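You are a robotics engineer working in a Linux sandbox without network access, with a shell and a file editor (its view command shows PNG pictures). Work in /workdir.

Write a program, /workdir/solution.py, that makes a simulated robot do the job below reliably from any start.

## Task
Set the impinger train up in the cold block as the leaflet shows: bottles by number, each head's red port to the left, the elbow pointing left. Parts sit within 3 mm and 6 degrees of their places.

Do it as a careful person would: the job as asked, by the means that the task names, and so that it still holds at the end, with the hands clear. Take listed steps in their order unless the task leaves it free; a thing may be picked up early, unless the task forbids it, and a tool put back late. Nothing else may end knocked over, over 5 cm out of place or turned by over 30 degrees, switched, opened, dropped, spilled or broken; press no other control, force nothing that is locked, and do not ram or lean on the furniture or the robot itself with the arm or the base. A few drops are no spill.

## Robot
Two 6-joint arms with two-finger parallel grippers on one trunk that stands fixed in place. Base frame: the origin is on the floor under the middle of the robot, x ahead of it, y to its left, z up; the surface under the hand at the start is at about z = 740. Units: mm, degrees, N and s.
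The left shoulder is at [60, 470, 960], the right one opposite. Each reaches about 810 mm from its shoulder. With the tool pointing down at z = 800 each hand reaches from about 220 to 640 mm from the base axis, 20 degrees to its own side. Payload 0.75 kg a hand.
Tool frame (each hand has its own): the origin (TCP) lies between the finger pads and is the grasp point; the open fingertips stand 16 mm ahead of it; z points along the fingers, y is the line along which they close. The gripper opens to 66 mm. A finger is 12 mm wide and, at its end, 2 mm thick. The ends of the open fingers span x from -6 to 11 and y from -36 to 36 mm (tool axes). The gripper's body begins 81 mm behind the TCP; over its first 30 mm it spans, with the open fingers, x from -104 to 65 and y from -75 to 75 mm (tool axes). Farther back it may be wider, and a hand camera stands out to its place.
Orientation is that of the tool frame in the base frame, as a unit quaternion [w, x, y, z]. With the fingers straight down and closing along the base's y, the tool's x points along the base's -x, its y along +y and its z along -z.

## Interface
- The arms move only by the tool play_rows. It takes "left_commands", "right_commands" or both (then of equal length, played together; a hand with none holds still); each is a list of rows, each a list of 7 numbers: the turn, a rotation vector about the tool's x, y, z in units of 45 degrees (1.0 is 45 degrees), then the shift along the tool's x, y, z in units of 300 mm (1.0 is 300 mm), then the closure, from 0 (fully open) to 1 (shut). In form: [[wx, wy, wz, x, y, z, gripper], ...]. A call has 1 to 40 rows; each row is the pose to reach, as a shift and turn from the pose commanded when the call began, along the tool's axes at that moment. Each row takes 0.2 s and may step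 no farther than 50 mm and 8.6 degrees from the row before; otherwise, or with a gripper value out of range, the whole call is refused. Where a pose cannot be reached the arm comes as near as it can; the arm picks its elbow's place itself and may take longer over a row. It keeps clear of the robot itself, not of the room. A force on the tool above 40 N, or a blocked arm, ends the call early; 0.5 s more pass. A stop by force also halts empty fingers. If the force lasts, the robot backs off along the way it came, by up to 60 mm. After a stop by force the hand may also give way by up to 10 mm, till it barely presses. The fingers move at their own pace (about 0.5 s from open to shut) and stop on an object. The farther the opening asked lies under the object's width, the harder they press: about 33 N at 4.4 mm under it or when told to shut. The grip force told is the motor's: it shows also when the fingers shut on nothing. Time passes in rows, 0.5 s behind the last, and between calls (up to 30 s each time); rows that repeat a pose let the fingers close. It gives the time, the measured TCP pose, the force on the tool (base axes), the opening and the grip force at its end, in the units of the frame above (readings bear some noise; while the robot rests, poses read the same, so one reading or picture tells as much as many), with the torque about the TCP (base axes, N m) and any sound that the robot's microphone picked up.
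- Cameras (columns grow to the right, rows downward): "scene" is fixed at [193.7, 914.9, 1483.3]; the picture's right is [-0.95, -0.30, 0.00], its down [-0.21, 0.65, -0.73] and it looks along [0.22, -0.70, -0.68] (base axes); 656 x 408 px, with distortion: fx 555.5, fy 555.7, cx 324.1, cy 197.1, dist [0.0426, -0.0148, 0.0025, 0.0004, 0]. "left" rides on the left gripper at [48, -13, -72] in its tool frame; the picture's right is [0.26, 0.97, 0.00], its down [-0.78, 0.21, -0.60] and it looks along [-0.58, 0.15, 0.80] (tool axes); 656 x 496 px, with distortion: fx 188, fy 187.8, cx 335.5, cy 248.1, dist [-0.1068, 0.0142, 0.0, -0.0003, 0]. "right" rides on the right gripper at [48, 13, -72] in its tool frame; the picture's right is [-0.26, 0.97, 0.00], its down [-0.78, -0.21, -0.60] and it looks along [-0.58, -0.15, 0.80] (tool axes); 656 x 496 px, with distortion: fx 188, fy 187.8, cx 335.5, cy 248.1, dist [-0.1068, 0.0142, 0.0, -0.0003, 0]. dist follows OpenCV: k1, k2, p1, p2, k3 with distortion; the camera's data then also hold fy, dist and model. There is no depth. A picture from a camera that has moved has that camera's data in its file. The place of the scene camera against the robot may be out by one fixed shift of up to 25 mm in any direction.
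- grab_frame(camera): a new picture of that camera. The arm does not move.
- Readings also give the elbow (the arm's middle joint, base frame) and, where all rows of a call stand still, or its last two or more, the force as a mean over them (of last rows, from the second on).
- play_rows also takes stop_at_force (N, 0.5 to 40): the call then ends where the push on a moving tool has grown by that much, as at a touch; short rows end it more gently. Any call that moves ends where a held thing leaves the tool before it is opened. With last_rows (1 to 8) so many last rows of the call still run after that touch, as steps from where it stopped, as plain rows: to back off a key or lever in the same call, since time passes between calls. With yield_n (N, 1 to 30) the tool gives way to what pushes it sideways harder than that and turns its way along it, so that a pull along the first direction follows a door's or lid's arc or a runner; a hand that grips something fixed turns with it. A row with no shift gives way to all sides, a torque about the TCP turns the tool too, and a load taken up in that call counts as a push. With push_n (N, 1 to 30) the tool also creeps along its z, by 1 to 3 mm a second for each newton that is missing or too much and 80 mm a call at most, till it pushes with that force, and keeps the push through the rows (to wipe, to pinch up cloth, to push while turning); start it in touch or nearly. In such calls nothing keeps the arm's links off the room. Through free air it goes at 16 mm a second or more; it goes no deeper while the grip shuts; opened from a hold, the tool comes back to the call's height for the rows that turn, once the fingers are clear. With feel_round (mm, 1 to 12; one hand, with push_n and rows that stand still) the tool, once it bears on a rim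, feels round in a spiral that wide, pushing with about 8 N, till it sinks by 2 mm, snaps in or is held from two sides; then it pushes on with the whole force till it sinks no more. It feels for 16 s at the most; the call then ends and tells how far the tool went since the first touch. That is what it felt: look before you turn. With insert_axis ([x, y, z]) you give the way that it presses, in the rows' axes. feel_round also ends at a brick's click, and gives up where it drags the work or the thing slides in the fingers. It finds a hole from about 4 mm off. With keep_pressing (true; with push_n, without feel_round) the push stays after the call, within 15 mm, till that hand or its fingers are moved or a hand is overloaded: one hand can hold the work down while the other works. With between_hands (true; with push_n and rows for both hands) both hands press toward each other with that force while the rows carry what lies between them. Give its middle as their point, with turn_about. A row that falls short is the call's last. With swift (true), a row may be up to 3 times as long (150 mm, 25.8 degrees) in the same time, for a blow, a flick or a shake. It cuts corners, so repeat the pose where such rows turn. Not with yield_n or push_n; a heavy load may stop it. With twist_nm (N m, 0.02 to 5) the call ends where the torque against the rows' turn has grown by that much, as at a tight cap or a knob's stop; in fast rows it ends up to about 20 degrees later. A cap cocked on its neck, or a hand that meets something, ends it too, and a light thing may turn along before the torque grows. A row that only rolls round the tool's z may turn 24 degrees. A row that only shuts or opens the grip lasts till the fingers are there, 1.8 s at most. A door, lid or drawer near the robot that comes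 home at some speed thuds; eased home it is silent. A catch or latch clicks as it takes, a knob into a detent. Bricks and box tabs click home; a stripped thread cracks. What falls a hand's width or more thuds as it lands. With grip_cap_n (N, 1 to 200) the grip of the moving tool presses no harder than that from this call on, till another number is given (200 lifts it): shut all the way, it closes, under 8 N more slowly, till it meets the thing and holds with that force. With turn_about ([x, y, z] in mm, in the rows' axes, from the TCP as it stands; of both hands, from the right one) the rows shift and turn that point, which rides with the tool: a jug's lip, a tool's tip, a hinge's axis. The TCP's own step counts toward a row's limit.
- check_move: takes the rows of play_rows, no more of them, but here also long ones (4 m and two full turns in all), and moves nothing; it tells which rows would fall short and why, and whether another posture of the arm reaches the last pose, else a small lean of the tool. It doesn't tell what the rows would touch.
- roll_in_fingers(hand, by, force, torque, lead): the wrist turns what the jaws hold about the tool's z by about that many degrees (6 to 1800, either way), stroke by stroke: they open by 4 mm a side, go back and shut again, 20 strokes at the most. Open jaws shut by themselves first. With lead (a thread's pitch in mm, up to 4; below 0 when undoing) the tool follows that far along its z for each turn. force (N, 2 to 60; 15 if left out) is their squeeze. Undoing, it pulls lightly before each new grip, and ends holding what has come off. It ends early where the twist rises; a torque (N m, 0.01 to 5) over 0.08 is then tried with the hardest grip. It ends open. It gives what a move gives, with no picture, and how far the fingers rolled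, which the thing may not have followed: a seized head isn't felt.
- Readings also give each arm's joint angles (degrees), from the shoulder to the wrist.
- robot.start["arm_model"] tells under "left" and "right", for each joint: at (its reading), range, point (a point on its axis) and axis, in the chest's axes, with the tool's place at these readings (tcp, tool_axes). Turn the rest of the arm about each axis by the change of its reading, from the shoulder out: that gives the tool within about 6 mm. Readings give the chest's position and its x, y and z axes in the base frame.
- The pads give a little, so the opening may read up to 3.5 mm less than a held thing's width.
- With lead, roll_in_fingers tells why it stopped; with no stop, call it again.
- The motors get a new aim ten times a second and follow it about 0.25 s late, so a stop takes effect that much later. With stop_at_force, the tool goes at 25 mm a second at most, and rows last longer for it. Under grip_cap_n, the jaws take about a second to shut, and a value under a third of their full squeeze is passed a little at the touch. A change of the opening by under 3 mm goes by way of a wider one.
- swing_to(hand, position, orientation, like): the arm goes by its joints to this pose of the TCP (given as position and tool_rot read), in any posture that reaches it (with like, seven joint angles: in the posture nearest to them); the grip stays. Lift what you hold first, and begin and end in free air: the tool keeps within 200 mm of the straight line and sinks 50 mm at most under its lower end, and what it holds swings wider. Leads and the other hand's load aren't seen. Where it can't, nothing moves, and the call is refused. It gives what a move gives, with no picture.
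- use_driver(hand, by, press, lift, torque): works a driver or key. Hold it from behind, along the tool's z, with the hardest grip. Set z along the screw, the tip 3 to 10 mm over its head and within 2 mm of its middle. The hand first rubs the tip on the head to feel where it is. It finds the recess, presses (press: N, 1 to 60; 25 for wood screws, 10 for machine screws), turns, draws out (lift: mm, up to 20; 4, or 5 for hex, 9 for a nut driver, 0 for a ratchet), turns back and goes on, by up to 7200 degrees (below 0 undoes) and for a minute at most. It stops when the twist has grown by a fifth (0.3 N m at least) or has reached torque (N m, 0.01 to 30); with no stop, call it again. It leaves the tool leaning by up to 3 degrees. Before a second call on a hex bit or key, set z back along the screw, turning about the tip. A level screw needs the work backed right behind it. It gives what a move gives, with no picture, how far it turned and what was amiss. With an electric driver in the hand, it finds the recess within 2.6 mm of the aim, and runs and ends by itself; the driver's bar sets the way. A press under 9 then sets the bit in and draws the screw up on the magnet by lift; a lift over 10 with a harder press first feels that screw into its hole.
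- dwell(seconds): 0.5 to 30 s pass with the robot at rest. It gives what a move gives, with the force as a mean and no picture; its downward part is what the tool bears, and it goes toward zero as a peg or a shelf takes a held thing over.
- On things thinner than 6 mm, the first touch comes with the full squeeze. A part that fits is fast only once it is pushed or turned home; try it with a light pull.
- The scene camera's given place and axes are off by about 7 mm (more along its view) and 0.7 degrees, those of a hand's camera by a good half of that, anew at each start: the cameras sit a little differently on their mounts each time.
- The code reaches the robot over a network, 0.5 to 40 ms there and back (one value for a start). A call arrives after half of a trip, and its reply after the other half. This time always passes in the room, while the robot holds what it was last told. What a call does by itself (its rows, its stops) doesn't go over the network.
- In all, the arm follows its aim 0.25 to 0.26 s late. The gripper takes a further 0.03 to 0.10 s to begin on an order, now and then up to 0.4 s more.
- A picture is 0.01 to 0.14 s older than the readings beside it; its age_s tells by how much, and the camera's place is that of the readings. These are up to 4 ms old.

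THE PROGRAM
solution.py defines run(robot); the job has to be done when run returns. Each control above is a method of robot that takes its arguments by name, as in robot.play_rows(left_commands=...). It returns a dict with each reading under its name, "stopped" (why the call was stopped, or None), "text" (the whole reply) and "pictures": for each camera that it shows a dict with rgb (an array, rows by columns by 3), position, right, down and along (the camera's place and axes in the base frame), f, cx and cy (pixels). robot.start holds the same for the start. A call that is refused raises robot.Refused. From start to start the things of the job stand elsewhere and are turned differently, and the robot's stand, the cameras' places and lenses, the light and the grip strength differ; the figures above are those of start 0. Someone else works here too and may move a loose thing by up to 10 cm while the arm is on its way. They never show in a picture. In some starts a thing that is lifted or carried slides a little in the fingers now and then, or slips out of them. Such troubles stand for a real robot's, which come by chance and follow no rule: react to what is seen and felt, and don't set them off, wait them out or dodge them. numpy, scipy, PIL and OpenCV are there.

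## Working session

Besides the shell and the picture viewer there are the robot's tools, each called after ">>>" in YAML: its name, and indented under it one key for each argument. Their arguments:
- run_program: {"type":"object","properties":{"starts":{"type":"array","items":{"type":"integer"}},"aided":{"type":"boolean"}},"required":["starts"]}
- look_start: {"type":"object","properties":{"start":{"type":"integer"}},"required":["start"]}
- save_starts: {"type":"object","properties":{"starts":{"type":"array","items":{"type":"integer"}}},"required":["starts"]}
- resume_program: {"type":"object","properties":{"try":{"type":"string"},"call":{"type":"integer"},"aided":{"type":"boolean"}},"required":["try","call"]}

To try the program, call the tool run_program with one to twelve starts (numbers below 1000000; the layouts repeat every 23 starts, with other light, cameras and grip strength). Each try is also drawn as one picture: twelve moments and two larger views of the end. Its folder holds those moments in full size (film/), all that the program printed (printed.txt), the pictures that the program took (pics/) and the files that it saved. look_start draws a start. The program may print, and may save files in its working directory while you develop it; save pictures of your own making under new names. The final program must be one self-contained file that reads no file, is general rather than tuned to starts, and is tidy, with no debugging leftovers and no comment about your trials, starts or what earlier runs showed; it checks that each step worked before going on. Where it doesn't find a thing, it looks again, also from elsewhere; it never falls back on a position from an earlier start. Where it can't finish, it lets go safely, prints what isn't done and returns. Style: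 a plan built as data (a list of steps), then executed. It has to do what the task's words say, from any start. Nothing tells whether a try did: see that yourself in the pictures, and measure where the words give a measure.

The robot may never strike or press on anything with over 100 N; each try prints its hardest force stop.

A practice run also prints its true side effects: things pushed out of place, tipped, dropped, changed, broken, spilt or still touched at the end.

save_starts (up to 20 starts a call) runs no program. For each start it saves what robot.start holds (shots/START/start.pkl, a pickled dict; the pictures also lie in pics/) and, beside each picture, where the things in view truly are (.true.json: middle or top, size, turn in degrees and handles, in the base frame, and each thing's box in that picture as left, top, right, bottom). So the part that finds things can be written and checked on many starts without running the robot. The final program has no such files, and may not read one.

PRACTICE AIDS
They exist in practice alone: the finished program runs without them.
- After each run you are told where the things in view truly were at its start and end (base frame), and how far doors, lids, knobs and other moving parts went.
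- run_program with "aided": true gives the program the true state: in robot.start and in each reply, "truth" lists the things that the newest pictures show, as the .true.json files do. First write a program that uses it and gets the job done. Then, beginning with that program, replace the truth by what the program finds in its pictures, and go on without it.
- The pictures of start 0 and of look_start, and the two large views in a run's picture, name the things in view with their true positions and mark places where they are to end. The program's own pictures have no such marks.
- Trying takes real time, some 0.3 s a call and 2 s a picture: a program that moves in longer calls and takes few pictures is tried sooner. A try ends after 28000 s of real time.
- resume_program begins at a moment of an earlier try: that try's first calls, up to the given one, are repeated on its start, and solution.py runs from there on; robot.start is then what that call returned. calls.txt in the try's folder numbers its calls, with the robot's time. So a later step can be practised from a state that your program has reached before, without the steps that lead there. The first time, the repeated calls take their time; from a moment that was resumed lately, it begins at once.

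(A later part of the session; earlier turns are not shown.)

```bash
cd /workdir && cat src/s91_planner.py
```

```text
# ---------------------------------------------------------------- planning

STAND_OFF = 65.0               # from how far back a hand comes at a thing
HANDOVER_COST = 3.0
EASY = 3.0                     # the cost up to which a pick needs no further thought
BACKDROP_X = 660.0             # beyond this stands the leaflet
HUB = (320, 330, 1100, -15, 30)
JOINT_REACH = np.array([10, 10, 8, 3, 4, 2.0])     # mm by which a degree of each joint may move the hand
STRADDLE = Hold(0 * Z, Z, 61)      # how far apart the fingertips are on a pack that lies flat
SIGHT_LINE = Shape([upright(-200, -45, 6, PLAIN)])


@dataclass(eq=False)
class Leg:
    """One hand's part in carrying a thing."""
    thing: Thing
    hand: str
    grasp: Grasp
    reach: np.ndarray = None       # the tool in the thing's frame before the fingers close and square it
    way_out: np.ndarray = None     # shifts that lift the thing clear, if this hand picks it up
    offer: np.ndarray = None       # the other tool's pose, if this hand takes it over
    sweep: np.ndarray = None       # the tool's poses, from where it first is, if this hand only stands the thing up


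def along(stations, step):
    """Points at most step apart on the polyline through the stations."""
    return np.vstack([stations[:1]] + [np.linspace(a, b, int(norm(b - a) / step) + 2)[1:]
                                       for a, b in zip(stations, stations[1:])])


def alike(poses, other):
    """Whether tool poses are near another one."""
    gap = inverse(other) @ poses
    return (norm(gap[..., :3, 3], axis=-1) < 12) & (np.trace(gap, axis1=-2, axis2=-1) > 2 + 2 * np.cos(25 * RAD))


def some_best(costs, count):
    """Indices of low costs, a little shuffled so that they are not all alike."""
    order = np.argsort(costs + np.random.default_rng(0).exponential(1.0, len(costs)))[:count]
    return order[np.isfinite(costs[order])]


def lies_flat(thing):
    return thing.kind is ICE_PACK and not thing.holder and abs(thing.pose[2, 1]) > 0.9


def stood(pose):
    """The upright pose of a pack that is nearest to a leaning one."""
    middle = moved(pose, ICE_PACK.shape.middle)
    return shift(*middle[:2], TABLE) @ spin(2, twist_in(pose, UPRIGHT))


def rolling(flat, turn, along_edge, drag):
    """How a pack that lies flat, too wide for the fingers, is dragged a way and then rolled upright.

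    One fingertip bears on its top and one against its side. Returns the tool's poses, the wrist
    turned by turn, and the pack's.
    """
    _, half_thickness, width = ICE_PACK.shape.high
    tip, angles = np.array([width + 2.5, along_edge, 7]), np.linspace(0, 90, 19)
    slope = np.degrees(np.arcsin((2 * half_thickness - tip[2]) / STRADDLE.width))
    edge = flat @ shift(z=-half_thickness) @ shift(x=-width / 2)
    edges = shifts(along(np.array([0 * Z, drag]), 12)[:-1]) @ edge
    rolls = shift(*drag) @ edge @ shifts(np.outer(-angles / 15, X))
    hand = spin(1, slope) @ shift(x=-STRADDLE.width / 2) @ POINTING_DOWN @ spin(2, turn) @ shift(-PAD_X, 0, -15.5)
    tools = rolls @ shifts(moved(spin(1, -angles), tip[None])[:, 0]) @ spin(1, -np.minimum(angles, 68))
    return np.vstack([edges @ shift(*tip), tools]) @ hand, np.vstack([edges, rolls @ spin(1, -angles)]) @ inverse(edge)


class Routes:
    """The ways of one thing from one hand to its seat, through up to two handovers.

    Costs are rough at first; those on the cheapest way are checked one by one till it is all checked.
    """

    def __init__(self, picks, to_seat, check_pick, pick_cost):
        legs, costs, finish = zip(*picks)
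        costs, finish = np.array(costs, float), np.array(finish)
        chosen = np.union1d(some_best(costs + finish, 60), some_best(costs, 160))
        self.thing, self.hand, self.to_seat, self.check_pick = legs[0].thing, legs[0].hand, to_seat, check_pick
        self.picks, self.bare = [legs[i] for i in chosen], costs[chosen]
        self.grasps, self.finish = [[leg.grasp for leg in self.picks]], [finish[chosen]]
        self.links, self.checked = [self.bare[None] + pick_cost], {}
        self._choose()

    def _choose(self):
        """Finds the cheapest way by the costs as they stand; one handover more counts as a hope."""
        reach, origins, ways = np.zeros(1), [], []
        for links, finish in zip(self.links, self.finish):
            total = reach[:, None] + links
            reach = total.min(0)
            origins.append(total.argmin(0))
            way = [(reach + finish).argmin()]
            for origin in origins[::-1]:
                way.insert(0, origin[way[0]])
            ways.append(((reach + finish).min(), way))
        if len(self.links) < 3:
            later = min(self.to_seat[self._hand(k)].min() + HANDOVER_COST * (k + 1 - len(self.links))
                        for k in range(len(self.links), 3))
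            ways.append((reach.min() + later + 1, None))
        self.cost, self.way = min(ways, key=lambda w: w[0])

    def _hand(self, stage):
        return OTHER[self.hand] if stage % 2 else self.hand

    def _add_handover(self):
        stage, grasps = len(self.links), grasps_of(self.thing.kind)
        finish = self.to_seat[self._hand(stage)]
        chosen = np.union1d(some_best(finish, 250), some_best(0 * grasps.flaws, 250 if stage == 1 else 0))
        takers = [grasps.all[i] for i in chosen]
        facing = angle_between(np.array([g.pose[:3, 2] for g in self.grasps[-1]])[:, None], grasps.poses[chosen, :3, 2])
        cramp = tightness(rough_gaps(self.grasps[-1], takers) - 3, 5) + grasps.risks[chosen]
        self.links.append(np.where(facing > 45, HANDOVER_COST + 1.5 + cramp + np.abs(facing - 120) / 100, np.inf))
        self.grasps.append(takers)
        self.finish.append(finish[chosen])

    def check(self, check_handover):
        """Returns the cheapest way's legs if all of it is checked; else checks one more piece of it."""
        legs = []
        if self.way is None:
            self._add_handover()
        for stage, (i, j) in enumerate(zip(self.way, self.way[1:])) if self.way else ():
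            if (stage, i, j) not in self.checked:
                leg = self.picks[j] if stage == 0 else Leg(self.thing, self._hand(stage), self.grasps[stage][j], self.grasps[stage][j].pose)
                cost = check_handover(legs[-1], leg) if stage else self.bare[j] + self.check_pick(leg)
                if stage and cost > self.links[stage][i, j]:
                    self.links[stage][i] += 0.1
                    self.links[stage][:, j] += 0.1
                self.links[stage][i, j], self.checked[stage, i, j] = cost, leg
                break
            legs.append(self.checked[stage, i, j])
        if self.way and len(legs) == len(self.way) - 1:
            return legs
        self._choose()
        return None


class Planner:
    """Chooses grasps, handovers and paths by reach, room and view."""

    def __init__(self, arms, belief):
        self.arms, self.belief = arms, belief
        self.failures = []         # (hand, tool pose) at which something went wrong
        self.gone, self.added = (), []

    @contextlib.contextmanager
    def supposing(self, gone, added=()):
        """Plans as if some things were gone and some more bodies stood there."""
        before = self.gone, self.added
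        self.gone, self.added = (*self.gone, *gone), [*self.added, *added]
        yield
        self.gone, self.added = before

    @contextlib.contextmanager
    def trying(self, hand, tool):
        """Notes a tool pose as one to avoid if what is done there goes wrong."""
        try:
            yield
        except Trouble:
            self.failures.append((hand, tool))
            raise

    def _ill_luck(self, hand, tools):
        return sum(2.0 * alike(tools, tool) for failed, tool in self.failures if failed == hand)

    def room(self, without=(), arm=None):
        """The resting things but for some; also an arm and what it holds, if one is named."""
        things = [t for t in self.belief.things if t not in (*without, *self.gone) and t.holder in (None, arm)]
        bodies = [(t.kind.shape, self.belief.place(t)) for t in things]
        return Room(bodies + self.added + (self.arms.bodies(arm) if arm else []))

    def _costs(self, hand, tools, widths, room, lift):
        """The costs of gripping or letting go at tool poses, and by how much to open there."""
        postures = self.belief.posture(hand, tools)
        costs = strain(postures) + 0.8 * (tools[:, 2, 0] + 0.3) ** 2 + 0.5 * (tools[:, 2, 2] + 1)
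        for poses in (tools @ shift(z=-STAND_OFF), shift(z=lift) @ tools):
            costs += 0.5 * strain(self.belief.posture(hand, poses)) + self._ill_luck(hand, poses)
        costs[(over_table(PALM[hand], tools) < 0) | (over_table(finger_bulk(20), tools) < -5)] = np.inf
        costs += self._ill_luck(hand, tools)
        spares = np.full(len(tools), WIDE)
        for width in set(widths):
            some = np.flatnonzero((widths == width) & np.isfinite(costs))
            fingers, rest = room.arm_gaps(hand, postures[some], tools[some], width + WIDE)
            cramp = tightness(fingers, 3)
            tight = np.flatnonzero((fingers < 4) & (fingers > -8) & (rest > -4))
            narrow = 0.8 + tightness(room.finger_gaps(tools[some[tight]], width + NARROW), 3)
            spares[some[tight[narrow < cramp[tight]]]] = NARROW
            cramp[tight] = np.minimum(cramp[tight], narrow)
            costs[some] += cramp + tightness(rest, 7)
        return costs, spares

    def _release_costs(self, hand, kind, seat, release, poses, widths, room):
        """The costs of letting go of a thing at one of its releases, with the tool at poses in the seat's frame."""
        drop, lean = release
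        tools = seat @ shift(z=drop) @ spin(0, lean) @ poses
        costs, spares = self._costs(hand, tools, widths, room, kind.way_in[0][1] - drop)
        return costs + drop / 9 + abs(lean) / 7, spares

    def placing(self, hand, grasp, kind, seat, room):
        """The cheapest way to let go of a thing in this grasp: its cost, the release, the turn and the opening."""
        poses, options = spin(2, kind.turns) @ grasp.pose, []
        for release in kind.releases:
            costs, spares = self._release_costs(hand, kind, seat, release, poses, np.full(len(poses), grasp.hold.width), room)
            i = costs.argmin()
            options.append((costs[i] + grasp.hold.flaw, release, kind.turns[i], min(grasp.hold.width + spares[i], OPENING)))
        return min(options)

    def _seat_costs(self, hand, kind, seat, room):
        """The same cost for every grasp on the grid."""
        grasps = grasps_of(kind)
        costs = [self._release_costs(hand, kind, seat, release, grasps.poses, grasps.widths, room)[0] for release in kind.releases]
        return (np.min(costs, 0) + grasps.flaws)[grasps.twins].min(0)

    def resting_place(self, leg):
        """A free spot on the table for what a hand holds: the tool's pose there and the opening."""
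        shape, room, grasp = leg.thing.kind.shape, self.room(), leg.grasp
        spots = np.array([(x, y * SIDE[leg.hand], TABLE) for x in range(330, 600, 40) for y in range(40, 580, 40)])
        free = KDTree(room.points[COARSE][:, :2]).query(spots[:, :2])[0]
        crowding = 8 * np.exp((shape.size - free) / 30) + ((norm((spots - SHOULDER[leg.hand])[:, :2], axis=1) - 410) / 90) ** 2
        rests = [rest for rest in leg.thing.kind.rests if leg.thing.kind is not HEAD or rest[2, 2] < 0.5]
        turned = (spin(2, np.arange(0, 360, 20))[:, None] @ np.array(rests) @ shift(*-shape.middle)).reshape(-1, 4, 4)
        turned = shifts(np.outer(2 - over_table(shape, turned), Z)) @ shift(z=-TABLE) @ turned
        tools = turned @ grasp.pose
        low = np.minimum(over_table(PALM[leg.hand], tools) - 8, over_table(finger_bulk(round(grasp.opening)), tools)) + TABLE
        drops = np.tile(np.maximum(-low, 0), 12)
        some = np.argsort(crowding)[:12]
        tools = shifts(np.outer(drops, Z)) @ (shifts(spots[some])[:, None] @ tools).reshape(-1, 4, 4)
        costs, spares = self._costs(leg.hand, tools, np.full(len(tools), grasp.hold.width), room, 60)
        best = np.argmin(costs + drops / 3 + np.repeat(crowding[some], len(turned)))
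        if not np.isfinite(costs[best]):
            raise Trouble(f"found no spot for the {leg.thing.kind.name}")
        return tools[best], min(grasp.hold.width + spares[best], OPENING)

    def _ways_out(self, thing, room):
        """Ways to lift a thing clear of its neighbours, with their costs, the best first."""
        pose, shape = thing.pose, thing.kind.shape
        if pose[2, 2] > 0.95 and pose[2, 3] > TABLE + 40:
            return [(0, np.array([x * pose[:3, 0] + z * Z for x, z in thing.kind.way_in[::-1]]))]
        rated = []
        for reach, heading in [(0, 0), *itertools.product((20, 45, 80), range(0, 360, 30))]:
            aside = reach * spin(2, heading)[:3, 0]
            if aside[0] > 1 and moved(pose, shape.middle)[0] + aside[0] + shape.size > BACKDROP_X:
                continue
            low = np.array([0 * Z, 5 * Z, aside + 5 * Z]) if reach else np.zeros((1, 3))
            rising = aside + np.outer(np.arange(13, 150, 7), Z)
            first, gaps = (room.gap(shape, shifts(points) @ pose) for points in (along(low, 7), rising))
            top = max([6, *np.flatnonzero(gaps[:-1] < 12) + 1])
            cost = max(0, min(first[0], 1) - min(first.min(), gaps.min()) - 1)
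            cost += 0.5 * tightness(gaps.min() + max(0, 8 - first[0]), 3) + (reach + rising[top, 2]) / 150
            rated.append((cost, np.vstack([low[1:], rising[top]])))
            if not reach and cost < 1.0:
                break
        return sorted(rated, key=lambda r: r[0])[:6]

    def _pick_up(self, leg, ways, room):
        """Checks the way in to a grasp and gives the leg its way out. Returns what they cost."""
        hand, thing, hold = leg.hand, leg.thing, leg.grasp.hold
        tool = thing.pose @ leg.reach
        before, after = room.gap(thing.kind.shape, np.array([thing.pose, tool @ inverse(leg.grasp.pose)]))
        if after < min(before - 1.5, 2):
            return np.inf

        def cost_of(tools, opening):
            postures = self.belief.posture(hand, tools)
            if joint_room(postures).min() < 0:
                return np.inf
            gaps = np.minimum(*room.arm_gaps(hand, postures, tools, opening))
            return max(0, min(gaps[0], 4) - gaps.min() - 0.5)

        costs = [cost + cost_of(shifts(along(np.vstack([0 * Z, way]), 15)) @ tool, hold.width) for cost, way in ways]
        leg.way_out = ways[int(np.argmin(costs))][1]
        return min(costs) + cost_of(tool @ shifts(np.outer(np.linspace(0, -STAND_OFF, 6), Z)), leg.grasp.opening)

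    def picks(self, thing, hand, room):
        """The ways on the grid of grasps for a hand to grip a resting thing: legs, costs, and places on the grid."""
        grasps = grasps_of(thing.kind)
        costs, spares = self._costs(hand, thing.pose @ grasps.poses, grasps.widths, room, 55)
        costs += grasps.risks
        return [(Leg(thing, hand, Grasp(grasps.poses[i], grasps.all[i].hold, spares[i]), grasps.poses[i]), costs[i], i)
                for i in np.flatnonzero(np.isfinite(costs))]

    def odd_picks(self, thing, hand, room):
        """Legs and costs off the grid, for a thing that is hard to get at; the fingers may close askew on it."""
        grasps, rng, found = grasps_of(thing.kind), np.random.default_rng(0), []
        itself = Room([(thing.kind.shape, np.eye(4))])
        loose = over_table(thing.kind.shape, thing.pose[None])[0] < 5 and (thing.kind is ICE_PACK or thing.pose[2, 2] < 0.5)
        kin = [list(group) for _, group in itertools.groupby(grasps.all, lambda grasp: grasp.hold)]
        parents = [(grasp.hold, grasp.pose) for group in kin for grasp in group * (20000 // len(kin) // len(group))]
        for spread in (15, 8, 5, 3):
            holds, poses = zip(*parents)
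            reaches, squared, costs = askew(holds, np.array(poses), spread, rng, thing.pose[2, :3] * loose)
            costs += strain(self.belief.posture(hand, thing.pose @ reaches))
            some = np.flatnonzero(np.isfinite(costs) & (over_table(PALM[hand], thing.pose @ reaches) > 0))
            some = some[room.rough_palm_gaps(thing.pose @ reaches[some]) > -4]
            some = some[some_best(costs[some], 500)]
            skews = angle_between(reaches[some, :3, 1], squared[some, :3, 1])
            widths = np.minimum([holds[i].width for i in some] + 6 * np.round(skews / 8), OPENING - NARROW)
            prices, spares = self._costs(hand, thing.pose @ reaches[some], widths, room, 55)
            for k in np.argsort(prices + costs[some])[:60]:
                i = some[k]
                grasp = Grasp(squared[i], holds[i], widths[k] + spares[k] - holds[i].width)
                if np.isfinite(prices[k]) and clear_of(itself, grasp, reaches[i]):
                    found.append((Leg(thing, hand, grasp, reaches[i]), prices[k] + costs[i] + 0.5 + holds[i].risk))
            found = sorted(found, key=lambda f: f[1])[:40]
            parents = [(leg.grasp.hold, leg.reach) for leg, _ in found[:20]] * 15
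            if not parents:
                break
        return found

    def _standing_up(self, thing):
        """The cost and the one leg of the best way to stand up a pack that lies flat."""
        room, options, best = self.room([thing]), [], (np.inf, [])
        middle, heading = moved(thing.pose, thing.kind.shape.middle), np.degrees(np.arctan2(*thing.pose[1::-1, 2]))
        drags = [0 * Z] + [far * spin(2, way)[:3, 0] for far in (70, 140) for way in range(0, 360, 45)]
        for hand, side, turn, along_edge, drag in itertools.product(HANDS, (0, 180), (90, 270), (0, -20, 20), drags):
            tools, motions = rolling(shift(*middle) @ spin(2, heading + side), turn, along_edge, drag)
            passed = np.vstack([tools[[0, -1]] @ shift(z=-STAND_OFF), tools[::2]])
            postures, x = self.belief.posture(hand, passed), moved(motions[-1], middle)[0]
            cost = strain(postures).max() + self._ill_luck(hand, passed[2]) + (norm(drag) + abs(along_edge)) / 60
            if np.isfinite(cost) and np.abs(np.diff(postures[2:], axis=0)).max() < 35:
                options.append((cost + max(340 - x, x - 620, 0) / 20, hand, tools, motions, passed, postures))
        for cost, hand, tools, motions, passed, postures in sorted(options, key=lambda o: o[0])[:150]:
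            if cost < best[0]:
                gaps = room.gap(thing.kind.shape, motions[::2] @ thing.pose, COARSE)
                cost += tightness(gaps.min() + max(0, 8 - gaps[0]), 5)
            if cost < best[0]:
                fingers, rest = room.arm_gaps(hand, postures, passed, OPENING)
                cost += tightness(fingers.min(), 3) + tightness(rest.min(), 7)
            if cost < best[0]:
                reach = inverse(thing.pose) @ tools[0]
                best = cost, [Leg(thing, hand, Grasp(reach, STRADDLE), reach, sweep=inverse(tools[0]) @ tools)]
        return best[0] + 3 * HANDOVER_COST, best[1]

    def _handover(self, giver, leg, room):
        """Checks that a leg's hand can take a thing over, and gives the leg its offer. Returns what that costs."""
        given, taken = giver.grasp, leg.grasp
        other = Room([(finger_bulk(round(given.hold.width + spare)), given.pose) for spare in (0, WIDE)]
                     + [(PALM[giver.hand], given.pose)])
        fingers = min(other.gap(finger_bulk(round(taken.hold.width + spare)), taken.pose @ shifts(np.outer((0, -15), Z))).min()
                      for spare in (0, WIDE))
        palm = other.gap(PALM[leg.hand], taken.pose[None], COARSE)[0]
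        if min(fingers, palm) < 2:
            return np.inf
        cost, leg.offer = self._offer(giver, taken, room)
        return HANDOVER_COST + cost + tightness(fingers, 4) + tightness(palm, 9) + taken.hold.risk

    def _offer(self, leg, grasp, room):
        """The best pose in which to hold a thing out for the other hand's grasp, and its cost.

        Low places, well in from the table's edge, are preferred.
        """
        giver, taker, shape = leg.hand, OTHER[leg.hand], leg.thing.kind.shape
        parts = OFFERS[giver] @ inverse(leg.grasp.pose)
        tools = {giver: OFFERS[giver], taker: parts @ grasp.pose}
        postures = {hand: self.belief.posture(hand, tools[hand]) for hand in HANDS}
        x, _, z = moved(parts, shape.middle[None])[:, 0].T
        costs = np.maximum(420 - x, 0) / 60 + np.maximum(z - 900, 0) / 150
        for hand in HANDS:
            costs += strain(postures[hand]) + np.nan_to_num(np.abs(postures[hand][:, [3, 5]]).sum(1)) / 500
            back = tools[hand] @ shift(z=-STAND_OFF)
            costs += 0.5 * strain(self.belief.posture(hand, back)) + self._ill_luck(hand, back) + self._ill_luck(hand, tools[hand])
            costs += 0.5 * np.maximum(tools[hand][:, 2, 2] + 0.2, 0) + np.maximum(tools[hand][:, 1, 2] * SIDE[hand], 0)
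        some = np.flatnonzero(np.isfinite(costs))
        for hand, back in itertools.product(HANDS, (0, STAND_OFF)):
            poses = tools[hand][some] @ shift(z=-back)
            some = some[np.minimum(room.rough_palm_gaps(poses), over_table(PALM[hand], poses)) > FAR]
        for i in some[np.argsort(costs[some])[:12]]:
            elbows = {hand: link_frames(hand, postures[hand][i])[2] for hand in HANDS}
            gaps = [room.gap(shape, parts[i:i + 1], COARSE)]
            for hand in HANDS:
                gaps += room.arm_gaps(hand, postures[hand][i:i + 1], tools[hand][i:i + 1], OPENING)
                other = Room([(FOREARM, elbows[OTHER[hand]])])
                gaps += [other.gap(PALM[hand], tools[hand][i:i + 1], COARSE), other.gap(FOREARM, elbows[hand][None], COARSE)]
            if np.min(gaps) >= FAR:
                return costs[i], tools[giver][i]
        return np.inf, None

    def route(self, things, seat, held=None):
        """The cost and the legs of the cheapest way for one of the things, or for that of the held leg.

        It leads to the seat; with no seat it ends once the thing is lifted, and for a flat pack once that stands.
        The cost is infinite if there is none.
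        """
        if all(map(lies_flat, things)):
            return min(map(self._standing_up, things), key=lambda way: way[0])
        kind, grasps = things[0].kind, grasps_of(things[0].kind)
        room, routes = self.room(things if len(things) == 1 else ()), []
        to_seat = {hand: 0 * grasps.flaws if seat is None else self._seat_costs(hand, kind, seat, room) for hand in HANDS}

        def finish(leg):
            return 0 if seat is None else self.placing(leg.hand, leg.grasp, kind, seat, room)[0]

        if held:
            routes.append(Routes([(held, 0, finish(held))], to_seat, lambda leg: 0, 0))
        for thing in () if held else things:
            around = self.room([thing])
            ways = self._ways_out(thing, around)
            check = functools.partial(self._pick_up, ways=ways, room=around)
            picks = {hand: [(leg, cost, to_seat[hand][i]) for leg, cost, i in self.picks(thing, hand, around)] for hand in HANDS}
            if min([cost for hand in HANDS for _, cost, _ in picks[hand]], default=np.inf) > EASY:
                for hand in HANDS:
                    picks[hand] += [(leg, cost, finish(leg)) for leg, cost in self.odd_picks(thing, hand, around)]
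            routes += [Routes(picks[hand], to_seat, check, ways[0][0] + 0.2) for hand in HANDS if picks[hand]]
        for _ in range(300 if routes else 0):
            best = min(routes, key=lambda r: r.cost)
            if not np.isfinite(best.cost):
                break
            legs = best.check(functools.partial(self._handover, room=room))
            if legs:
                return best.cost, legs
        return np.inf, []

    def path(self, hand, goal):
        """Postures that take an arm and its load to a posture, clear of the things and the other arm."""
        start, room = self.belief.reading[hand], self.room(arm=OTHER[hand])
        load = [t for t in self.belief.things if t.holder == hand]
        lifted, hub = np.array([0, -1, 0, 0, 0, 0]), self.belief.posture(hand, own_side(hand, *HUB))
        options = [[goal]] + [[start + a * lifted, goal + b * lifted, goal]
                              for a, b in ((6, 6), (0, 12), (12, 0), (13, 13), (6, 22), (22, 6), (22, 22), (32, 32))]
        options += [[start + a * lifted, hub, goal + a * lifted, goal] for a in (0, 10, 25)]
        asides = self.belief.posture(hand, shifts(50 * spin(2, np.arange(0, 360, 45))[:, :3, 0]) @ self.belief.tool(hand))
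        options += [[q, q + 15 * lifted, goal + 15 * lifted, goal] for q in asides[joint_room(asides) > 0]]
        best = None
        for option in options:
            postures = along(np.array([start] + option) * JOINT_REACH, 25) / JOINT_REACH
            tools = self.belief.tool(hand, postures)
            gaps = [*room.arm_gaps(hand, postures, tools, self.arms.width[hand])]
            gaps += [np.minimum(room.gap(t.kind.shape, tools @ t.pose, COARSE), over_table(t.kind.shape, tools @ t.pose))
                     for t in load]
            gaps = np.min(gaps, 0)
            ends = [gaps[k] - 2 + 0.25 * norm(tools[:, :3, 3] - tools[k, :3, 3], axis=1) for k in (0, -1)]
            lack = (np.minimum(22, np.minimum(*ends)) - gaps).max()
            if best is None or lack < best[0]:
                best = lack, gaps.min(), option
            if lack <= 0:
                break
        if best[0] > 8 and best[1] < 3:
            raise Trouble(f"found no clear path for the {hand} arm")
        return best[2]

    def viewpoints(self, point, count, hands, holder):
        """(hand, posture) from which the cameras see a point closely, from directions well apart."""
        looks = np.array([spin(2, heading) @ spin(1, -pitch) @ POINTING_DOWN @ spin(2, roll)
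                          for heading in range(0, 360, 30) for pitch in (10, 25, 40) + (65, 90) * bool(holder) for roll in range(0, 360, 60)])
        room, options = self.room(arm=holder), []
        for hand, distance in itertools.product(hands, (200, 260)):
            tools = shift(*point) @ looks @ shift(-58, 13 * SIDE[hand], 72 - distance)
            postures = self.belief.posture(hand, tools)
            costs = strain(postures) + distance / 100 + np.nan_to_num(np.abs(postures[:, [3, 5]]).sum(1)) / 300
            options += [(costs[i], hand, postures[i], tools[i]) for i in np.flatnonzero(np.isfinite(costs))]
        chosen, sights = [], []
        while options and len(chosen) < count:
            crowding = [sum(3 * np.exp(-angle_between(tool[:3, 2], s) / 20) for s in sights) for *_, tool in options]
            _, hand, q, tool = options.pop(int(np.argmin([o[0] + c for o, c in zip(options, crowding)])))
            hidden = room.gap(SIGHT_LINE, shift(*(point - tool[:3, 3])) @ tool[None], COARSE)[0] < 0
            if not hidden and np.min(room.arm_gaps(hand, q[None], tool[None], OPENING)) > 20:
                chosen.append((hand, q))
                sights.append(tool[:3, 2])
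        return sorted(chosen, key=lambda c: c[0])
```

```bash
cd /workdir && cat src/s93_job.py
```

```text
# ---------------------------------------------------------------- finding and checking things

class Scout:
    """Takes the arms about, and keeps track of where things are."""

    def __init__(self, robot, plan):
        self.plan, self.belief = plan, Belief()
        self.arms = Arms(robot, self.belief)
        self.eyes, self.planner = Eyes(self.arms, self.belief), Planner(self.arms, self.belief)
        self.block, self.held, self.lost_at = None, None, []
        self.confirmed = set()     # things that were checked from close by during this step

    def go(self, hand, goal, alone=True):
        """Takes an arm to a posture; unless they are to meet, the other arm makes way first."""
        if joint_room(goal) < -1:
            raise Trouble(f"the {hand} arm can't reach there")
        if alone:
            self.park(OTHER[hand])
        with self.planner.trying(hand, self.belief.tool(hand, goal)):
            self.arms.travel(hand, self.planner.path(hand, goal))

    def park(self, hand):
        parked = own_side(hand, *PARKED)
        if norm(self.belief.tool(hand)[:3, 3] - parked[:3, 3]) > 60:
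            self.go(hand, self.belief.posture(hand, parked), alone=False)

    def free_hands(self):
        return [hand for hand in HANDS if not self.held or hand != self.held.hand]

    def seated(self):
        return [step.thing for step in self.plan if step.thing]

    def loose(self, kinds=PARTS):
        """The parts that still lie or stand about."""
        return [t for t in self.belief.things if t.kind in kinds and not t.holder and t not in self.seated()]

    def middle(self, thing):
        return moved(self.belief.place(thing), thing.kind.shape.middle)

    def survey(self):
        """Finds the block and whatever else shows from above."""
        for sideways in (0, 50, -50):
            views, higher = [], 70 * bool(self.seated())
            for hand in self.free_hands():
                for x, y, z, *turns in SURVEY:
                    with contextlib.suppress(Trouble):
                        self.go(hand, self.belief.posture(hand, own_side(hand, x, y + sideways, z + higher, *turns)))
                        views.append(self.eyes.shoot(hand))
                self.park(hand)
            if not self.block or self.block.doubts >= DOUBTS:
                self.find_block(views)
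            if self.block in self.belief.things:
                self.eyes.review(views, self.loose() + self.eyes.of_kind(RACK) + self.eyes.of_kind(BOARD))
                self.eyes.find_all(views)
                if self.eyes.of_kind(RACK):
                    return
        if self.block not in self.belief.things:
            raise Trouble("the cold block is nowhere to be seen")

    def find_block(self, views):
        """Finds the block; if it has been moved, what sits in it has gone along."""
        old = self.block
        if old in self.belief.things:
            self.belief.remove(old)
        self.block = self.eyes.find_block(views) or old
        for thing in self.seated() if self.block is not old else ():
            thing.pose, thing.doubts = self.block.pose @ inverse(old.pose) @ thing.pose, 0
            self.belief.loosen(thing, variances(3, 2))

    def visits(self, point, count, holder=None):
        """Takes the free hands' cameras to places from which they see a point closely, and yields the hand at each.

        If a hand holds what is to be seen, it stays where it is.
        """
        for hand, goal in self.planner.viewpoints(point, count, self.free_hands(), holder):
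            try:
                self.go(hand, goal, not holder)
            except Trouble as trouble:
                print(f"left out a view: {trouble}")
            else:
                yield hand

    def search(self, kinds, most=40):
        """Looks closely for things of these kinds: where they were lost, by the rack, then all over the table."""
        spots = self.lost_at + [seed for merit, kind, seed in sorted(self.eyes.suspects, key=lambda s: -s[0])
                                if merit > 0.5 and kind in kinds][:3]
        spots += [moved(rack.pose, np.array([x, y, 20.0])) for rack in self.eyes.of_kind(RACK)
                  for x in (120, -100, 10) for y in (70 * np.sign(rack.pose[1, 1]),)]
        grid = [np.array([x, y, TABLE + 20]) for x in (340, 500, 660) for y in range(-640, 700, 160)]
        spots += sorted(grid, key=lambda p: norm(p - spots[0]) if spots else 0)
        for count, spot in enumerate(spots[:most]):
            self.eyes.area = WHOLE_TABLE if self.lost_at or count > 5 else WORKSPACE
            if count == len(self.lost_at) > 0 and any(map(self.eyes.lacking, kinds)):
                self.survey()
            if not any(map(self.eyes.lacking, kinds)):
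                break
            views = [self.eyes.shoot(hand) for hand in self.visits(spot, 3)]
            if views:
                self.eyes.review(views, self.loose())
                self.eyes.find_all(views, PARTS)
        self.lost_at = []

    def lose(self, thing):
        self.lost_at.insert(0, np.r_[self.middle(thing)[:2], TABLE + 25])
        self.eyes.vacated.append((thing.kind, self.middle(thing)))
        self.belief.remove(thing)
        for step in self.plan:
            if step.thing is thing:
                step.thing, step.done = None, False

    def confirm(self, thing, enough=1):
        """Looks at a thing from close by till enough views show it. False if they show it to be gone."""
        verdicts = []
        for hand in self.visits(self.middle(thing), enough + 2, thing.holder):
            verdicts.append(self.eyes.look(hand, [thing])[thing])
            if verdicts.count(True) >= enough:
                break
        self.confirmed.add(thing)
        there = True in verdicts or False not in verdicts
        thing.doubts = 0 if there else thing.doubts
        return there

    def riders(self, step):
        """The steps whose parts sit on that of a step."""
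        return [above for above in self.plan if above.thing and any(below is step for below, _ in above.anchors)]

    def covered(self):
        """The parts on which others sit."""
        return [step.thing for step in self.plan if self.riders(step)]

    def settle_doubts(self):
        """Checks the things that pictures failed to show, and seeks anew those that are gone."""
        for thing in [self.block, *self.loose(), *self.seated()]:
            if thing.doubts >= DOUBTS and thing not in (*self.covered(), *self.confirmed) and not self.confirm(thing):
                print(f"the {thing.kind.name} is gone from where it was")
                if thing is self.block:
                    return self.survey()
                self.lose(thing)
        if self.lost_at:
            self.search(PARTS, 4)


# ---------------------------------------------------------------- handling things

class Handler(Scout):
    """Picks things up, passes them on and puts them down."""

    def __init__(self, robot, plan):
        super().__init__(robot, plan)
        self.way_back = {hand: [] for hand in HANDS}       # tool poses by which a hand gets into free air

    def withdraw(self, hand):
        while self.way_back[hand]:
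            self.arms.line(hand, self.way_back[hand][0], step=12)
            del self.way_back[hand][0]

    def back_off(self, hand):
        self.way_back[hand] = [self.belief.tool(hand) @ shift(z=-STAND_OFF)]
        self.withdraw(hand)

    def gripping(self, leg):
        return -6 < self.arms.width[leg.hand] - leg.grasp.hold.width < 3

    def doubt(self, thing, problem):
        """Breaks off for a closer look at a thing, unless it has just had one."""
        if thing not in self.confirmed:
            thing.doubts = DOUBTS
            raise Trouble(f"the {thing.kind.name} {problem}")

    def approach(self, leg, alone=True, short=0):
        """Comes at a thing along the fingers, looking twice on the way."""
        hand, thing = leg.hand, leg.thing
        planned, seen = self.belief.place(thing), False

        def tool(back):
            return self.belief.place(thing) @ leg.reach @ shift(z=-back)

        self.go(hand, self.belief.posture(hand, tool(STAND_OFF)), alone)
        self.arms.open_to(hand, leg.grasp.opening)
        self.way_back[hand] = [tool(STAND_OFF)]
        for back in (25, short):
            verdict = self.eyes.look(hand, [thing])[thing]
            seen = seen or verdict
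            if verdict is False or not (seen or back > short or thing.holder):
                self.doubt(thing, "is not to be seen where it was")
            distance, angle = difference(thing.kind, self.belief.place(thing), planned, thing.kind.shape.middle)
            if distance > 10 or angle > 12:
                raise Trouble(f"the {thing.kind.name} has moved")
            with self.planner.trying(hand, tool(0)):
                self.arms.line(hand, tool(back))
                self.arms.trim(hand, tool(back), np.zeros(3), (1.3, 2), 2.0, 4)

    def take(self, leg, alone=True):
        """Grips a thing."""
        hand, thing = leg.hand, leg.thing
        self.approach(leg, alone)
        with self.planner.trying(hand, self.belief.tool(hand)):
            self.arms.shut(hand, leg.grasp.hold.width)
            if not self.gripping(leg):
                self.arms.open_to(hand, leg.grasp.opening)
                self.unsettle(thing, 4, 8)
                self.doubt(thing, "has escaped the fingers")

    def unsettle(self, thing, mm, degrees):
        """Notes that a thing may have moved by about that much."""
        self.belief.loosen(thing, about(thing.pose, thing.kind.shape.middle, mm, degrees))
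        self.confirmed.discard(thing)

    def stand_up(self, leg):
        """Rolls a pack that lies flat onto its long edge."""
        hand, thing = leg.hand, leg.thing
        self.approach(leg, short=3)
        tools = thing.pose @ leg.reach @ leg.sweep
        with self.planner.trying(hand, tools[0]):
            self.arms.bear_along(hand, tools[:1], 13)
            self.arms.open_to(hand, leg.grasp.hold.width - 4)
            thing.pose, thing.doubts = tools[-1] @ inverse(leg.reach), DOUBTS
            self.unsettle(thing, 8, 8)
            try:
                self.arms.bear_along(hand, tools, 13)
            finally:
                self.arms.open_to(hand, OPENING)
                self.way_back[hand] = list(shift(z=12) @ self.belief.tool(hand) @ shifts(np.outer((0, -STAND_OFF), Z)))
            self.withdraw(hand)
            thing.pose = stood(thing.pose)
            if not self.confirm(thing, 2) or lies_flat(thing):
                self.lose(thing)
                raise Trouble(f"the {thing.kind.name} has not stood up")

    def hold(self, leg):
        """Notes that a thing now goes with a hand, whose fingers have squared and centred it."""
        thing, point = leg.thing, np.array(leg.grasp.hold.point, float)
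        self.belief.hand_to(thing, leg.hand)
        skew = squaring([leg.grasp.hold], thing.pose[None, 1, :3])[0]
        thing.pose = thing.pose @ shift(*point) @ pose_of(np.r_[0, 0, 0, -skew]) @ shift(*-point)
        thing.pose = shift(y=-moved(thing.pose, point)[1]) @ thing.pose
        self.belief.loosen(thing, about(thing.pose, point, 1 + norm(skew) / 10, 3 + norm(skew) / 3))
        self.held, self.way_back[leg.hand], thing.doubts = leg, [], 0
        self.confirmed.discard(thing)

    def check_hold(self, watched=()):
        """Looks at the held thing, and at what else is watched, and notes how it sits in the fingers."""
        leg = self.held
        verdicts = self.eyes.look(leg.hand, watched)
        if not self.gripping(leg):
            raise Trouble(f"the {leg.thing.kind.name} has slipped")
        if verdicts[leg.thing] is False:
            self.doubt(leg.thing, "doesn't sit in the fingers as it did")
        leg.grasp = Grasp(inverse(leg.thing.pose), leg.grasp.hold)
        return verdicts

    def pick_up(self, leg):
        if lies_flat(leg.thing):
            return self.stand_up(leg)
        self.take(leg)
        self.hold(leg)
        for step in self.plan:
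            if step.thing is leg.thing:
                step.thing, step.done = None, False
        self.way_back[leg.hand] = list(shifts(leg.way_out) @ self.belief.tool(leg.hand))
        self.withdraw(leg.hand)
        self.check_hold()

    def hand_over(self, leg):
        giver, before = self.held, self.held.grasp.pose
        self.go(giver.hand, self.belief.posture(giver.hand, leg.offer))
        self.check_hold()
        if not alike(giver.grasp.pose, before):
            raise Trouble(f"the {leg.thing.kind.name} has slid in the fingers")
        self.take(leg, alone=False)
        self.hold(leg)
        self.arms.open_to(giver.hand, giver.grasp.opening)
        self.back_off(giver.hand)
        self.check_hold()

    def let_go(self, opening, mm=1.5, degrees=2.5):
        """Opens the fingers and backs off; the thing may settle by about mm and degrees."""
        hand, thing = self.held.hand, self.held.thing
        self.arms.open_to(hand, opening)
        self.held = None
        self.belief.hand_to(thing, None)
        self.unsettle(thing, mm, degrees)
        self.back_off(hand)

    def put_down(self):
        """Lays the held thing, if there is one, on a free spot of the table."""
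        if not self.held:
            return
        hand, thing = self.held.hand, self.held.thing
        tool, opening = self.planner.resting_place(self.held)
        self.go(hand, self.belief.posture(hand, shift(z=60) @ tool))
        self.way_back[hand] = [shift(z=60) @ tool]
        self.arms.line(hand, tool)
        self.arms.trim(hand, tool, thing.pose[:3, 3], (5, 2), 2, 3)
        self.let_go(opening, 4, 10)
        if not self.eyes.look(hand, [thing])[thing]:
            thing.doubts = DOUBTS

    def set_in(self, step):
        """Takes the held part down its way in, presses it home if it sticks, and lets go."""
        hand, thing, kind = self.held.hand, self.held.thing, step.kind
        below = [(anchor.thing if anchor else self.block) for anchor, _ in step.anchors]
        _, (drop, lean), turn, opening = self.planner.placing(
            hand, self.held.grasp, kind, seat_of(step, self.block), self.planner.room())

        def part(x, z):
            return seat_of(step, self.block) @ shift(x, 0, z) @ spin(0, lean) @ spin(2, turn)

        def tool(x, z):
            return part(x, z) @ inverse(thing.pose)

        self.go(hand, self.belief.posture(hand, tool(*kind.way_in[0])))
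        for station in kind.way_in:
            before = thing.pose
            if station is not kind.way_in[0]:
                self.arms.line(hand, tool(*station))
                self.arms.trim(hand, tool(*station), thing.pose[:3, 3], (1.5, 3.5), 1.5, 3)
            self.way_back[hand].insert(0, tool(*station))
            verdicts = self.check_hold(below)
            for base in below:
                if verdicts[base] is False:
                    self.doubt(base, "is not to be seen where it was")
            if not alike(inverse(thing.pose), inverse(before)):
                raise Trouble(f"the {kind.name} has slid in the fingers")
        step.tries += 1
        with self.planner.trying(hand, tool(0, drop)):
            try:
                self.sink_in(hand, thing, tool(0, drop), kind.way_in[-1][1] - HOVER - drop, below == [self.block] or step.tries > 2)
            finally:
                self.jostled(below)
            for force in (0,) if drop else (0, 5, 12):
                self.arms.press(hand, force, thing.pose[:3, 3])
                self.check_hold(below)
                if self.belief.place(thing)[2, 3] - part(0, drop)[2, 3] < 3.2:
                    break
                self.jostled(below)
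            distance, angle = difference(kind, self.belief.place(thing), part(0, drop))
            if distance > 5.5 or angle > 15:
                raise Trouble(f"the {kind.name} has not gone home")
        step.thing = thing
        self.let_go(opening, 1.5, 2.5 + angle / 2)
        if drop:
            thing.pose = seat_of(step, self.block) @ spin(2, turn)
        return self.eyes.look(hand, [thing])[thing]

    def jostled(self, things):
        """Notes that seated parts may have been shifted and turned a little."""
        for thing in things:
            if thing is not self.block:
                self.belief.loosen(thing, variances((0.3, 0.3, 0.05), (0.2, 0.2, 2)))

    def sink_in(self, hand, thing, home, rim, may_feel):
        """Lines a part up over its place and lets it sink past the rim, which lies that far above home."""
        focus = thing.pose[:3, 3]

        def height():
            return -self.arms.miss(hand, home, focus)[2]

        drift = self.arms.sinking(hand, focus)[0]
        if self.arms.trim(hand, shift(*(rim * Z - HOVER * drift)) @ home, focus, (0.6, 3.5), 1.2, 10, 0.9) > 2:
            self.arms.command[hand] = None
            raise Trouble(f"the {thing.kind.name} can't be lined up")
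        self.arms.sink(hand, focus, height() - rim + 7)
        if height() > rim - 3 and may_feel:
            self.arms.feel(hand, 10, 4)
        if height() > rim - 3 or norm(self.arms.miss(hand, home, focus)[:2]) > 7:
            raise Trouble(f"the {thing.kind.name} didn't go in")
        self.arms.line(hand, shift(z=-2) @ home, step=5)

    def straighten(self, thing, turn):
        """Turns a part about the vertical where it sits."""
        room = self.planner.room([thing])
        picks = [(cost + 3 * leg.grasp.hold.flaw + 4 * (thing.pose @ leg.reach)[2, 2], leg)
                 for hand in HANDS for leg, cost, _ in self.planner.picks(thing, hand, room)]
        if not picks:
            raise Trouble(f"found no way to turn the {thing.kind.name}")
        leg = min(picks, key=lambda pick: pick[0])[1]
        try:
            self.take(leg)
            self.arms.roll(leg.hand, turn)
            thing.pose = thing.pose @ spin(2, turn)
        finally:
            self.jostled(self.seated())
            self.arms.open_to(leg.hand, leg.grasp.opening)
        self.withdraw(leg.hand)

    def get_clear(self, hand):
        """Brings a hand into free air; if it is stuck, it lets go and tries other ways."""
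        for _ in range(2):
            with contextlib.suppress(Trouble):
                return self.withdraw(hand)
        tool = self.belief.tool(hand)
        self.planner.failures.append((hand, tool))
        with contextlib.suppress(Trouble):
            if self.held and self.held.hand == hand:
                self.held.thing.doubts = DOUBTS
                return self.let_go(self.held.grasp.opening, 4, 10)
            return self.back_off(hand)
        self.way_back[hand] = []
        self.arms.line(hand, shift(z=STAND_OFF) @ tool)

    def recover(self):
        """Gets the hands clear and finds out what has become of the held thing."""
        for hand in HANDS:
            self.get_clear(hand)
        if not self.held:
            return
        leg, thing = self.held, self.held.thing
        self.arms.shut(leg.hand, 0)
        if self.arms.width[leg.hand] < 2.5:
            self.held = None
            self.lose(thing)
        elif thing.doubts or not self.gripping(leg) or not self.eyes.look(leg.hand)[thing]:
            self.go(leg.hand, self.belief.posture(leg.hand, own_side(leg.hand, *SHOWING)))
            self.belief.loosen(thing, about(thing.pose, np.array(leg.grasp.hold.point), 4, 12))
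            if self.confirm(thing, 2):
                point = moved(inverse(thing.pose), np.array([PAD_X, 0, 6.0]))
                changed = Hold(point, Z, self.arms.width[leg.hand] + 1, flaw=9)
                leg.grasp = Grasp(inverse(thing.pose), leg.grasp.hold if self.gripping(leg) else changed)
            else:
                self.put_down()


# ---------------------------------------------------------------- carrying out the plan

class Job(Handler):
    """Carries out the steps of a plan, and looks after each one."""
    ATTEMPTS, ROUNDS = 9, 4
    HARD, WORTH_IT = 5.0, 2.5      # the cost from which a pick is hard, and the gain for which a thing is put aside

    def make_room(self, things, seat):
        """The legs of a way for one of the things; what makes it hard is put aside first."""
        for _ in range(3):
            cost, legs = self.planner.route(things, seat)
            if cost < self.HARD + (0 if seat is None else 3 * HANDOVER_COST):
                break
            places, gains = [self.middle(t) for t in things] + ([] if seat is None else [seat[:3, 3]]), []
            for other in self.loose() + (self.seated() if np.isinf(cost) else []):
                if other not in (*things, *self.covered()) and norm(self.middle(other) - np.array(places), axis=1).min() < 170:
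                    with self.planner.supposing([other]):
                        gain = min(cost, 60) - self.planner.route(things, seat)[0] - 5 * (other.pose[2, 3] > TABLE + 40)
                    price, way = self.planner.route([other], None) if gain > self.WORTH_IT else (np.inf, [])
                    gains.append((gain - price - 10 * (other in self.seated()), way))
            gain, way = max(gains, key=lambda g: g[0], default=(0, []))
            if gain < self.WORTH_IT:
                break
            self.pick_up(way[0])
            self.put_down()
        else:
            legs = self.planner.route(things, seat)[1]
        return legs

    def hemmed_in(self, thing):
        """Whether the parts that are set in before a thing will make it much harder to get at."""
        if norm(self.middle(thing) - self.middle(self.block)) > 300:
            return False
        before = self.plan[:max(i for i, step in enumerate(self.plan) if step.kind is thing.kind)]
        others = [other for other in self.loose() if other is not thing]
        with self.planner.supposing(others):
            with self.planner.supposing((), [(step.kind.shape, nominal_seat(step, self.block)) for step in before]):
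                later = self.planner.route([thing], None)[0]
            return later > self.HARD and later > self.planner.route([thing], None)[0] + self.WORTH_IT

    def clear_the_way(self):
        """Puts aside the parts that the train would hem in."""
        for thing in self.loose():
            if thing in self.belief.things and self.hemmed_in(thing):
                for leg in self.make_room([thing], None):
                    self.pick_up(leg)
                    self.put_down()

    def heed_sockets(self):
        """Notes how the heads whose ports are hidden are turned, from the two sockets that sit on each."""
        for step in self.plan:
            if step.thing and len(self.riders(step)) == 2:
                ends = [moved(inverse(step.thing.pose) @ above.thing.pose, np.outer(above.kind.sockets, X)) for above in self.riders(step)]
                red, blue = sorted((min(points, key=norm) for points in ends), key=lambda point: point[0])
                step.thing.pose = step.thing.pose @ spin(2, np.degrees(np.arctan2(*(blue - red)[1::-1])))

    def faults(self, step):
        """Whether a step's part is out of its place, and by how much it is to be turned there."""
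        self.heed_sockets()
        seat, turns = seat_of(step, self.block), len(step.kind.turns)
        twist = (twist_in(step.thing.pose, seat) + 180 / turns) % (360 / turns) - 180 / turns
        astray = (norm((step.thing.pose - seat)[:3, 3]) > 2.7 or angle_between(step.thing.pose[:3, 2], Z) > 6
                  or (turns == 2 and abs(twist) > 5))
        twisted = turns == 1 and abs(twist) > 4.2 and len(self.riders(step)) != 1
        return astray and not self.riders(step), -twist * twisted

    def accept(self, step, seen):
        """Checks a part that is in its place, from close by if it seems amiss, and notes the step as done."""
        thing, step.done = step.thing, False
        if not seen or any(self.faults(step)):
            self.belief.loosen(thing, variances(1, 2))
            if not self.confirm(thing, 3) and thing not in self.covered():
                self.lose(thing)
                raise Trouble(f"the {step.kind.name} is not in its place")
            if any(self.faults(step)):
                raise Trouble(f"the {step.kind.name} doesn't sit right")
        step.done, self.confirmed, self.planner.failures = True, set(), []

    def do(self, step):
        """Brings a part to its place, planning anew each time that it has changed hands."""
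        if self.held and self.held.thing.kind is not step.kind:
            self.put_down()
        self.settle_doubts()
        if step.thing and not self.faults(step)[0]:
            if self.faults(step)[1]:
                self.straighten(step.thing, self.faults(step)[1])
            return self.accept(step, False)
        if not self.held:
            if not step.thing and not self.loose([step.kind]):
                self.search([step.kind])
            things = [step.thing] if step.thing else self.loose([step.kind])
            if not things:
                raise Trouble(f"no {step.kind.name} is to be seen")
            for thing in () if step.thing else things:
                if difference(step.kind, thing.pose, seat_of(step, self.block))[0] < 8:
                    step.thing = thing
                    return self.accept(step, False)
            legs = self.make_room(things, seat_of(step, self.block))
            if not legs:
                for thing in things:
                    if not self.confirm(thing, 2):
                        self.lose(thing)
                raise Trouble(f"found no way to bring the {step.kind.name} to its place")
            self.pick_up(legs[0])
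            if not self.held:
                return self.do(step)
        for _ in range(5):
            legs = self.planner.route([self.held.thing], seat_of(step, self.block), self.held)[1]
            if len(legs) == 1:
                return self.accept(step, self.set_in(step))
            if not legs:
                break
            self.hand_over(legs[1])
        self.put_down()
        raise Trouble(f"found no good grasp on the {step.kind.name}")

    def persist(self, title, action):
        """Does something, and tries it anew after each trouble."""
        for count in range(self.ATTEMPTS):
            try:
                if count:
                    self.recover()
                return action()
            except Trouble as trouble:
                print(f"{title}: {trouble}")
        raise Trouble(f"gave up on this: {title}")

    def prepare(self):
        self.put_down()
        if not self.block:
            for hand in sorted(HANDS, key=lambda h: -SIDE[h] * self.belief.tool(h)[1, 3]):
                self.arms.swing(hand, posture(hand, own_side(hand, *PARKED)))
            self.survey()
            self.search(PARTS, 6)
        self.settle_doubts()
        self.clear_the_way()

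    def inspect(self):
        """Looks the whole train over from close by; a part that is amiss counts as not done."""
        self.jostled(self.seated())
        seen = set()
        for x in (-80, 80):
            for hand in self.visits(moved(self.block.pose, np.array([x, WELLS[0][1], 125])), 2):
                seen |= {thing for thing, verdict in self.eyes.look(hand).items() if verdict}
        self.settle_doubts()
        for step in reversed(self.plan):
            try:
                if step.thing:
                    self.accept(step, step.thing in seen or step.thing in self.covered())
            except Trouble as trouble:
                print(f"{step.title}: {trouble}")

    def undone(self):
        return [step for step in self.plan if not step.done]

    def run(self):
        self.persist("get ready", self.prepare)
        for _ in range(self.ROUNDS):
            for _ in range(2 * len(self.plan)):
                for step in self.undone()[:1]:
                    self.persist(step.title, functools.partial(self.do, step))
            self.persist("look the train over", self.inspect)
            if not self.undone():
                break

    def leave(self):
        """Lays down whatever is still held, and takes both hands out of the way."""
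        for _ in range(3):
            with contextlib.suppress(Trouble):
                self.recover()
                self.put_down()
                break
        for hand in HANDS:
            with contextlib.suppress(Trouble):
                self.park(hand)


def run(robot):
    job = Job(robot, build_plan())
    try:
        job.run()
    except Trouble as trouble:
        print(trouble)
    finally:
        job.leave()
        print("\n".join(f"not done: {step.title}" for step in job.undone()) or "the train is set up")
```

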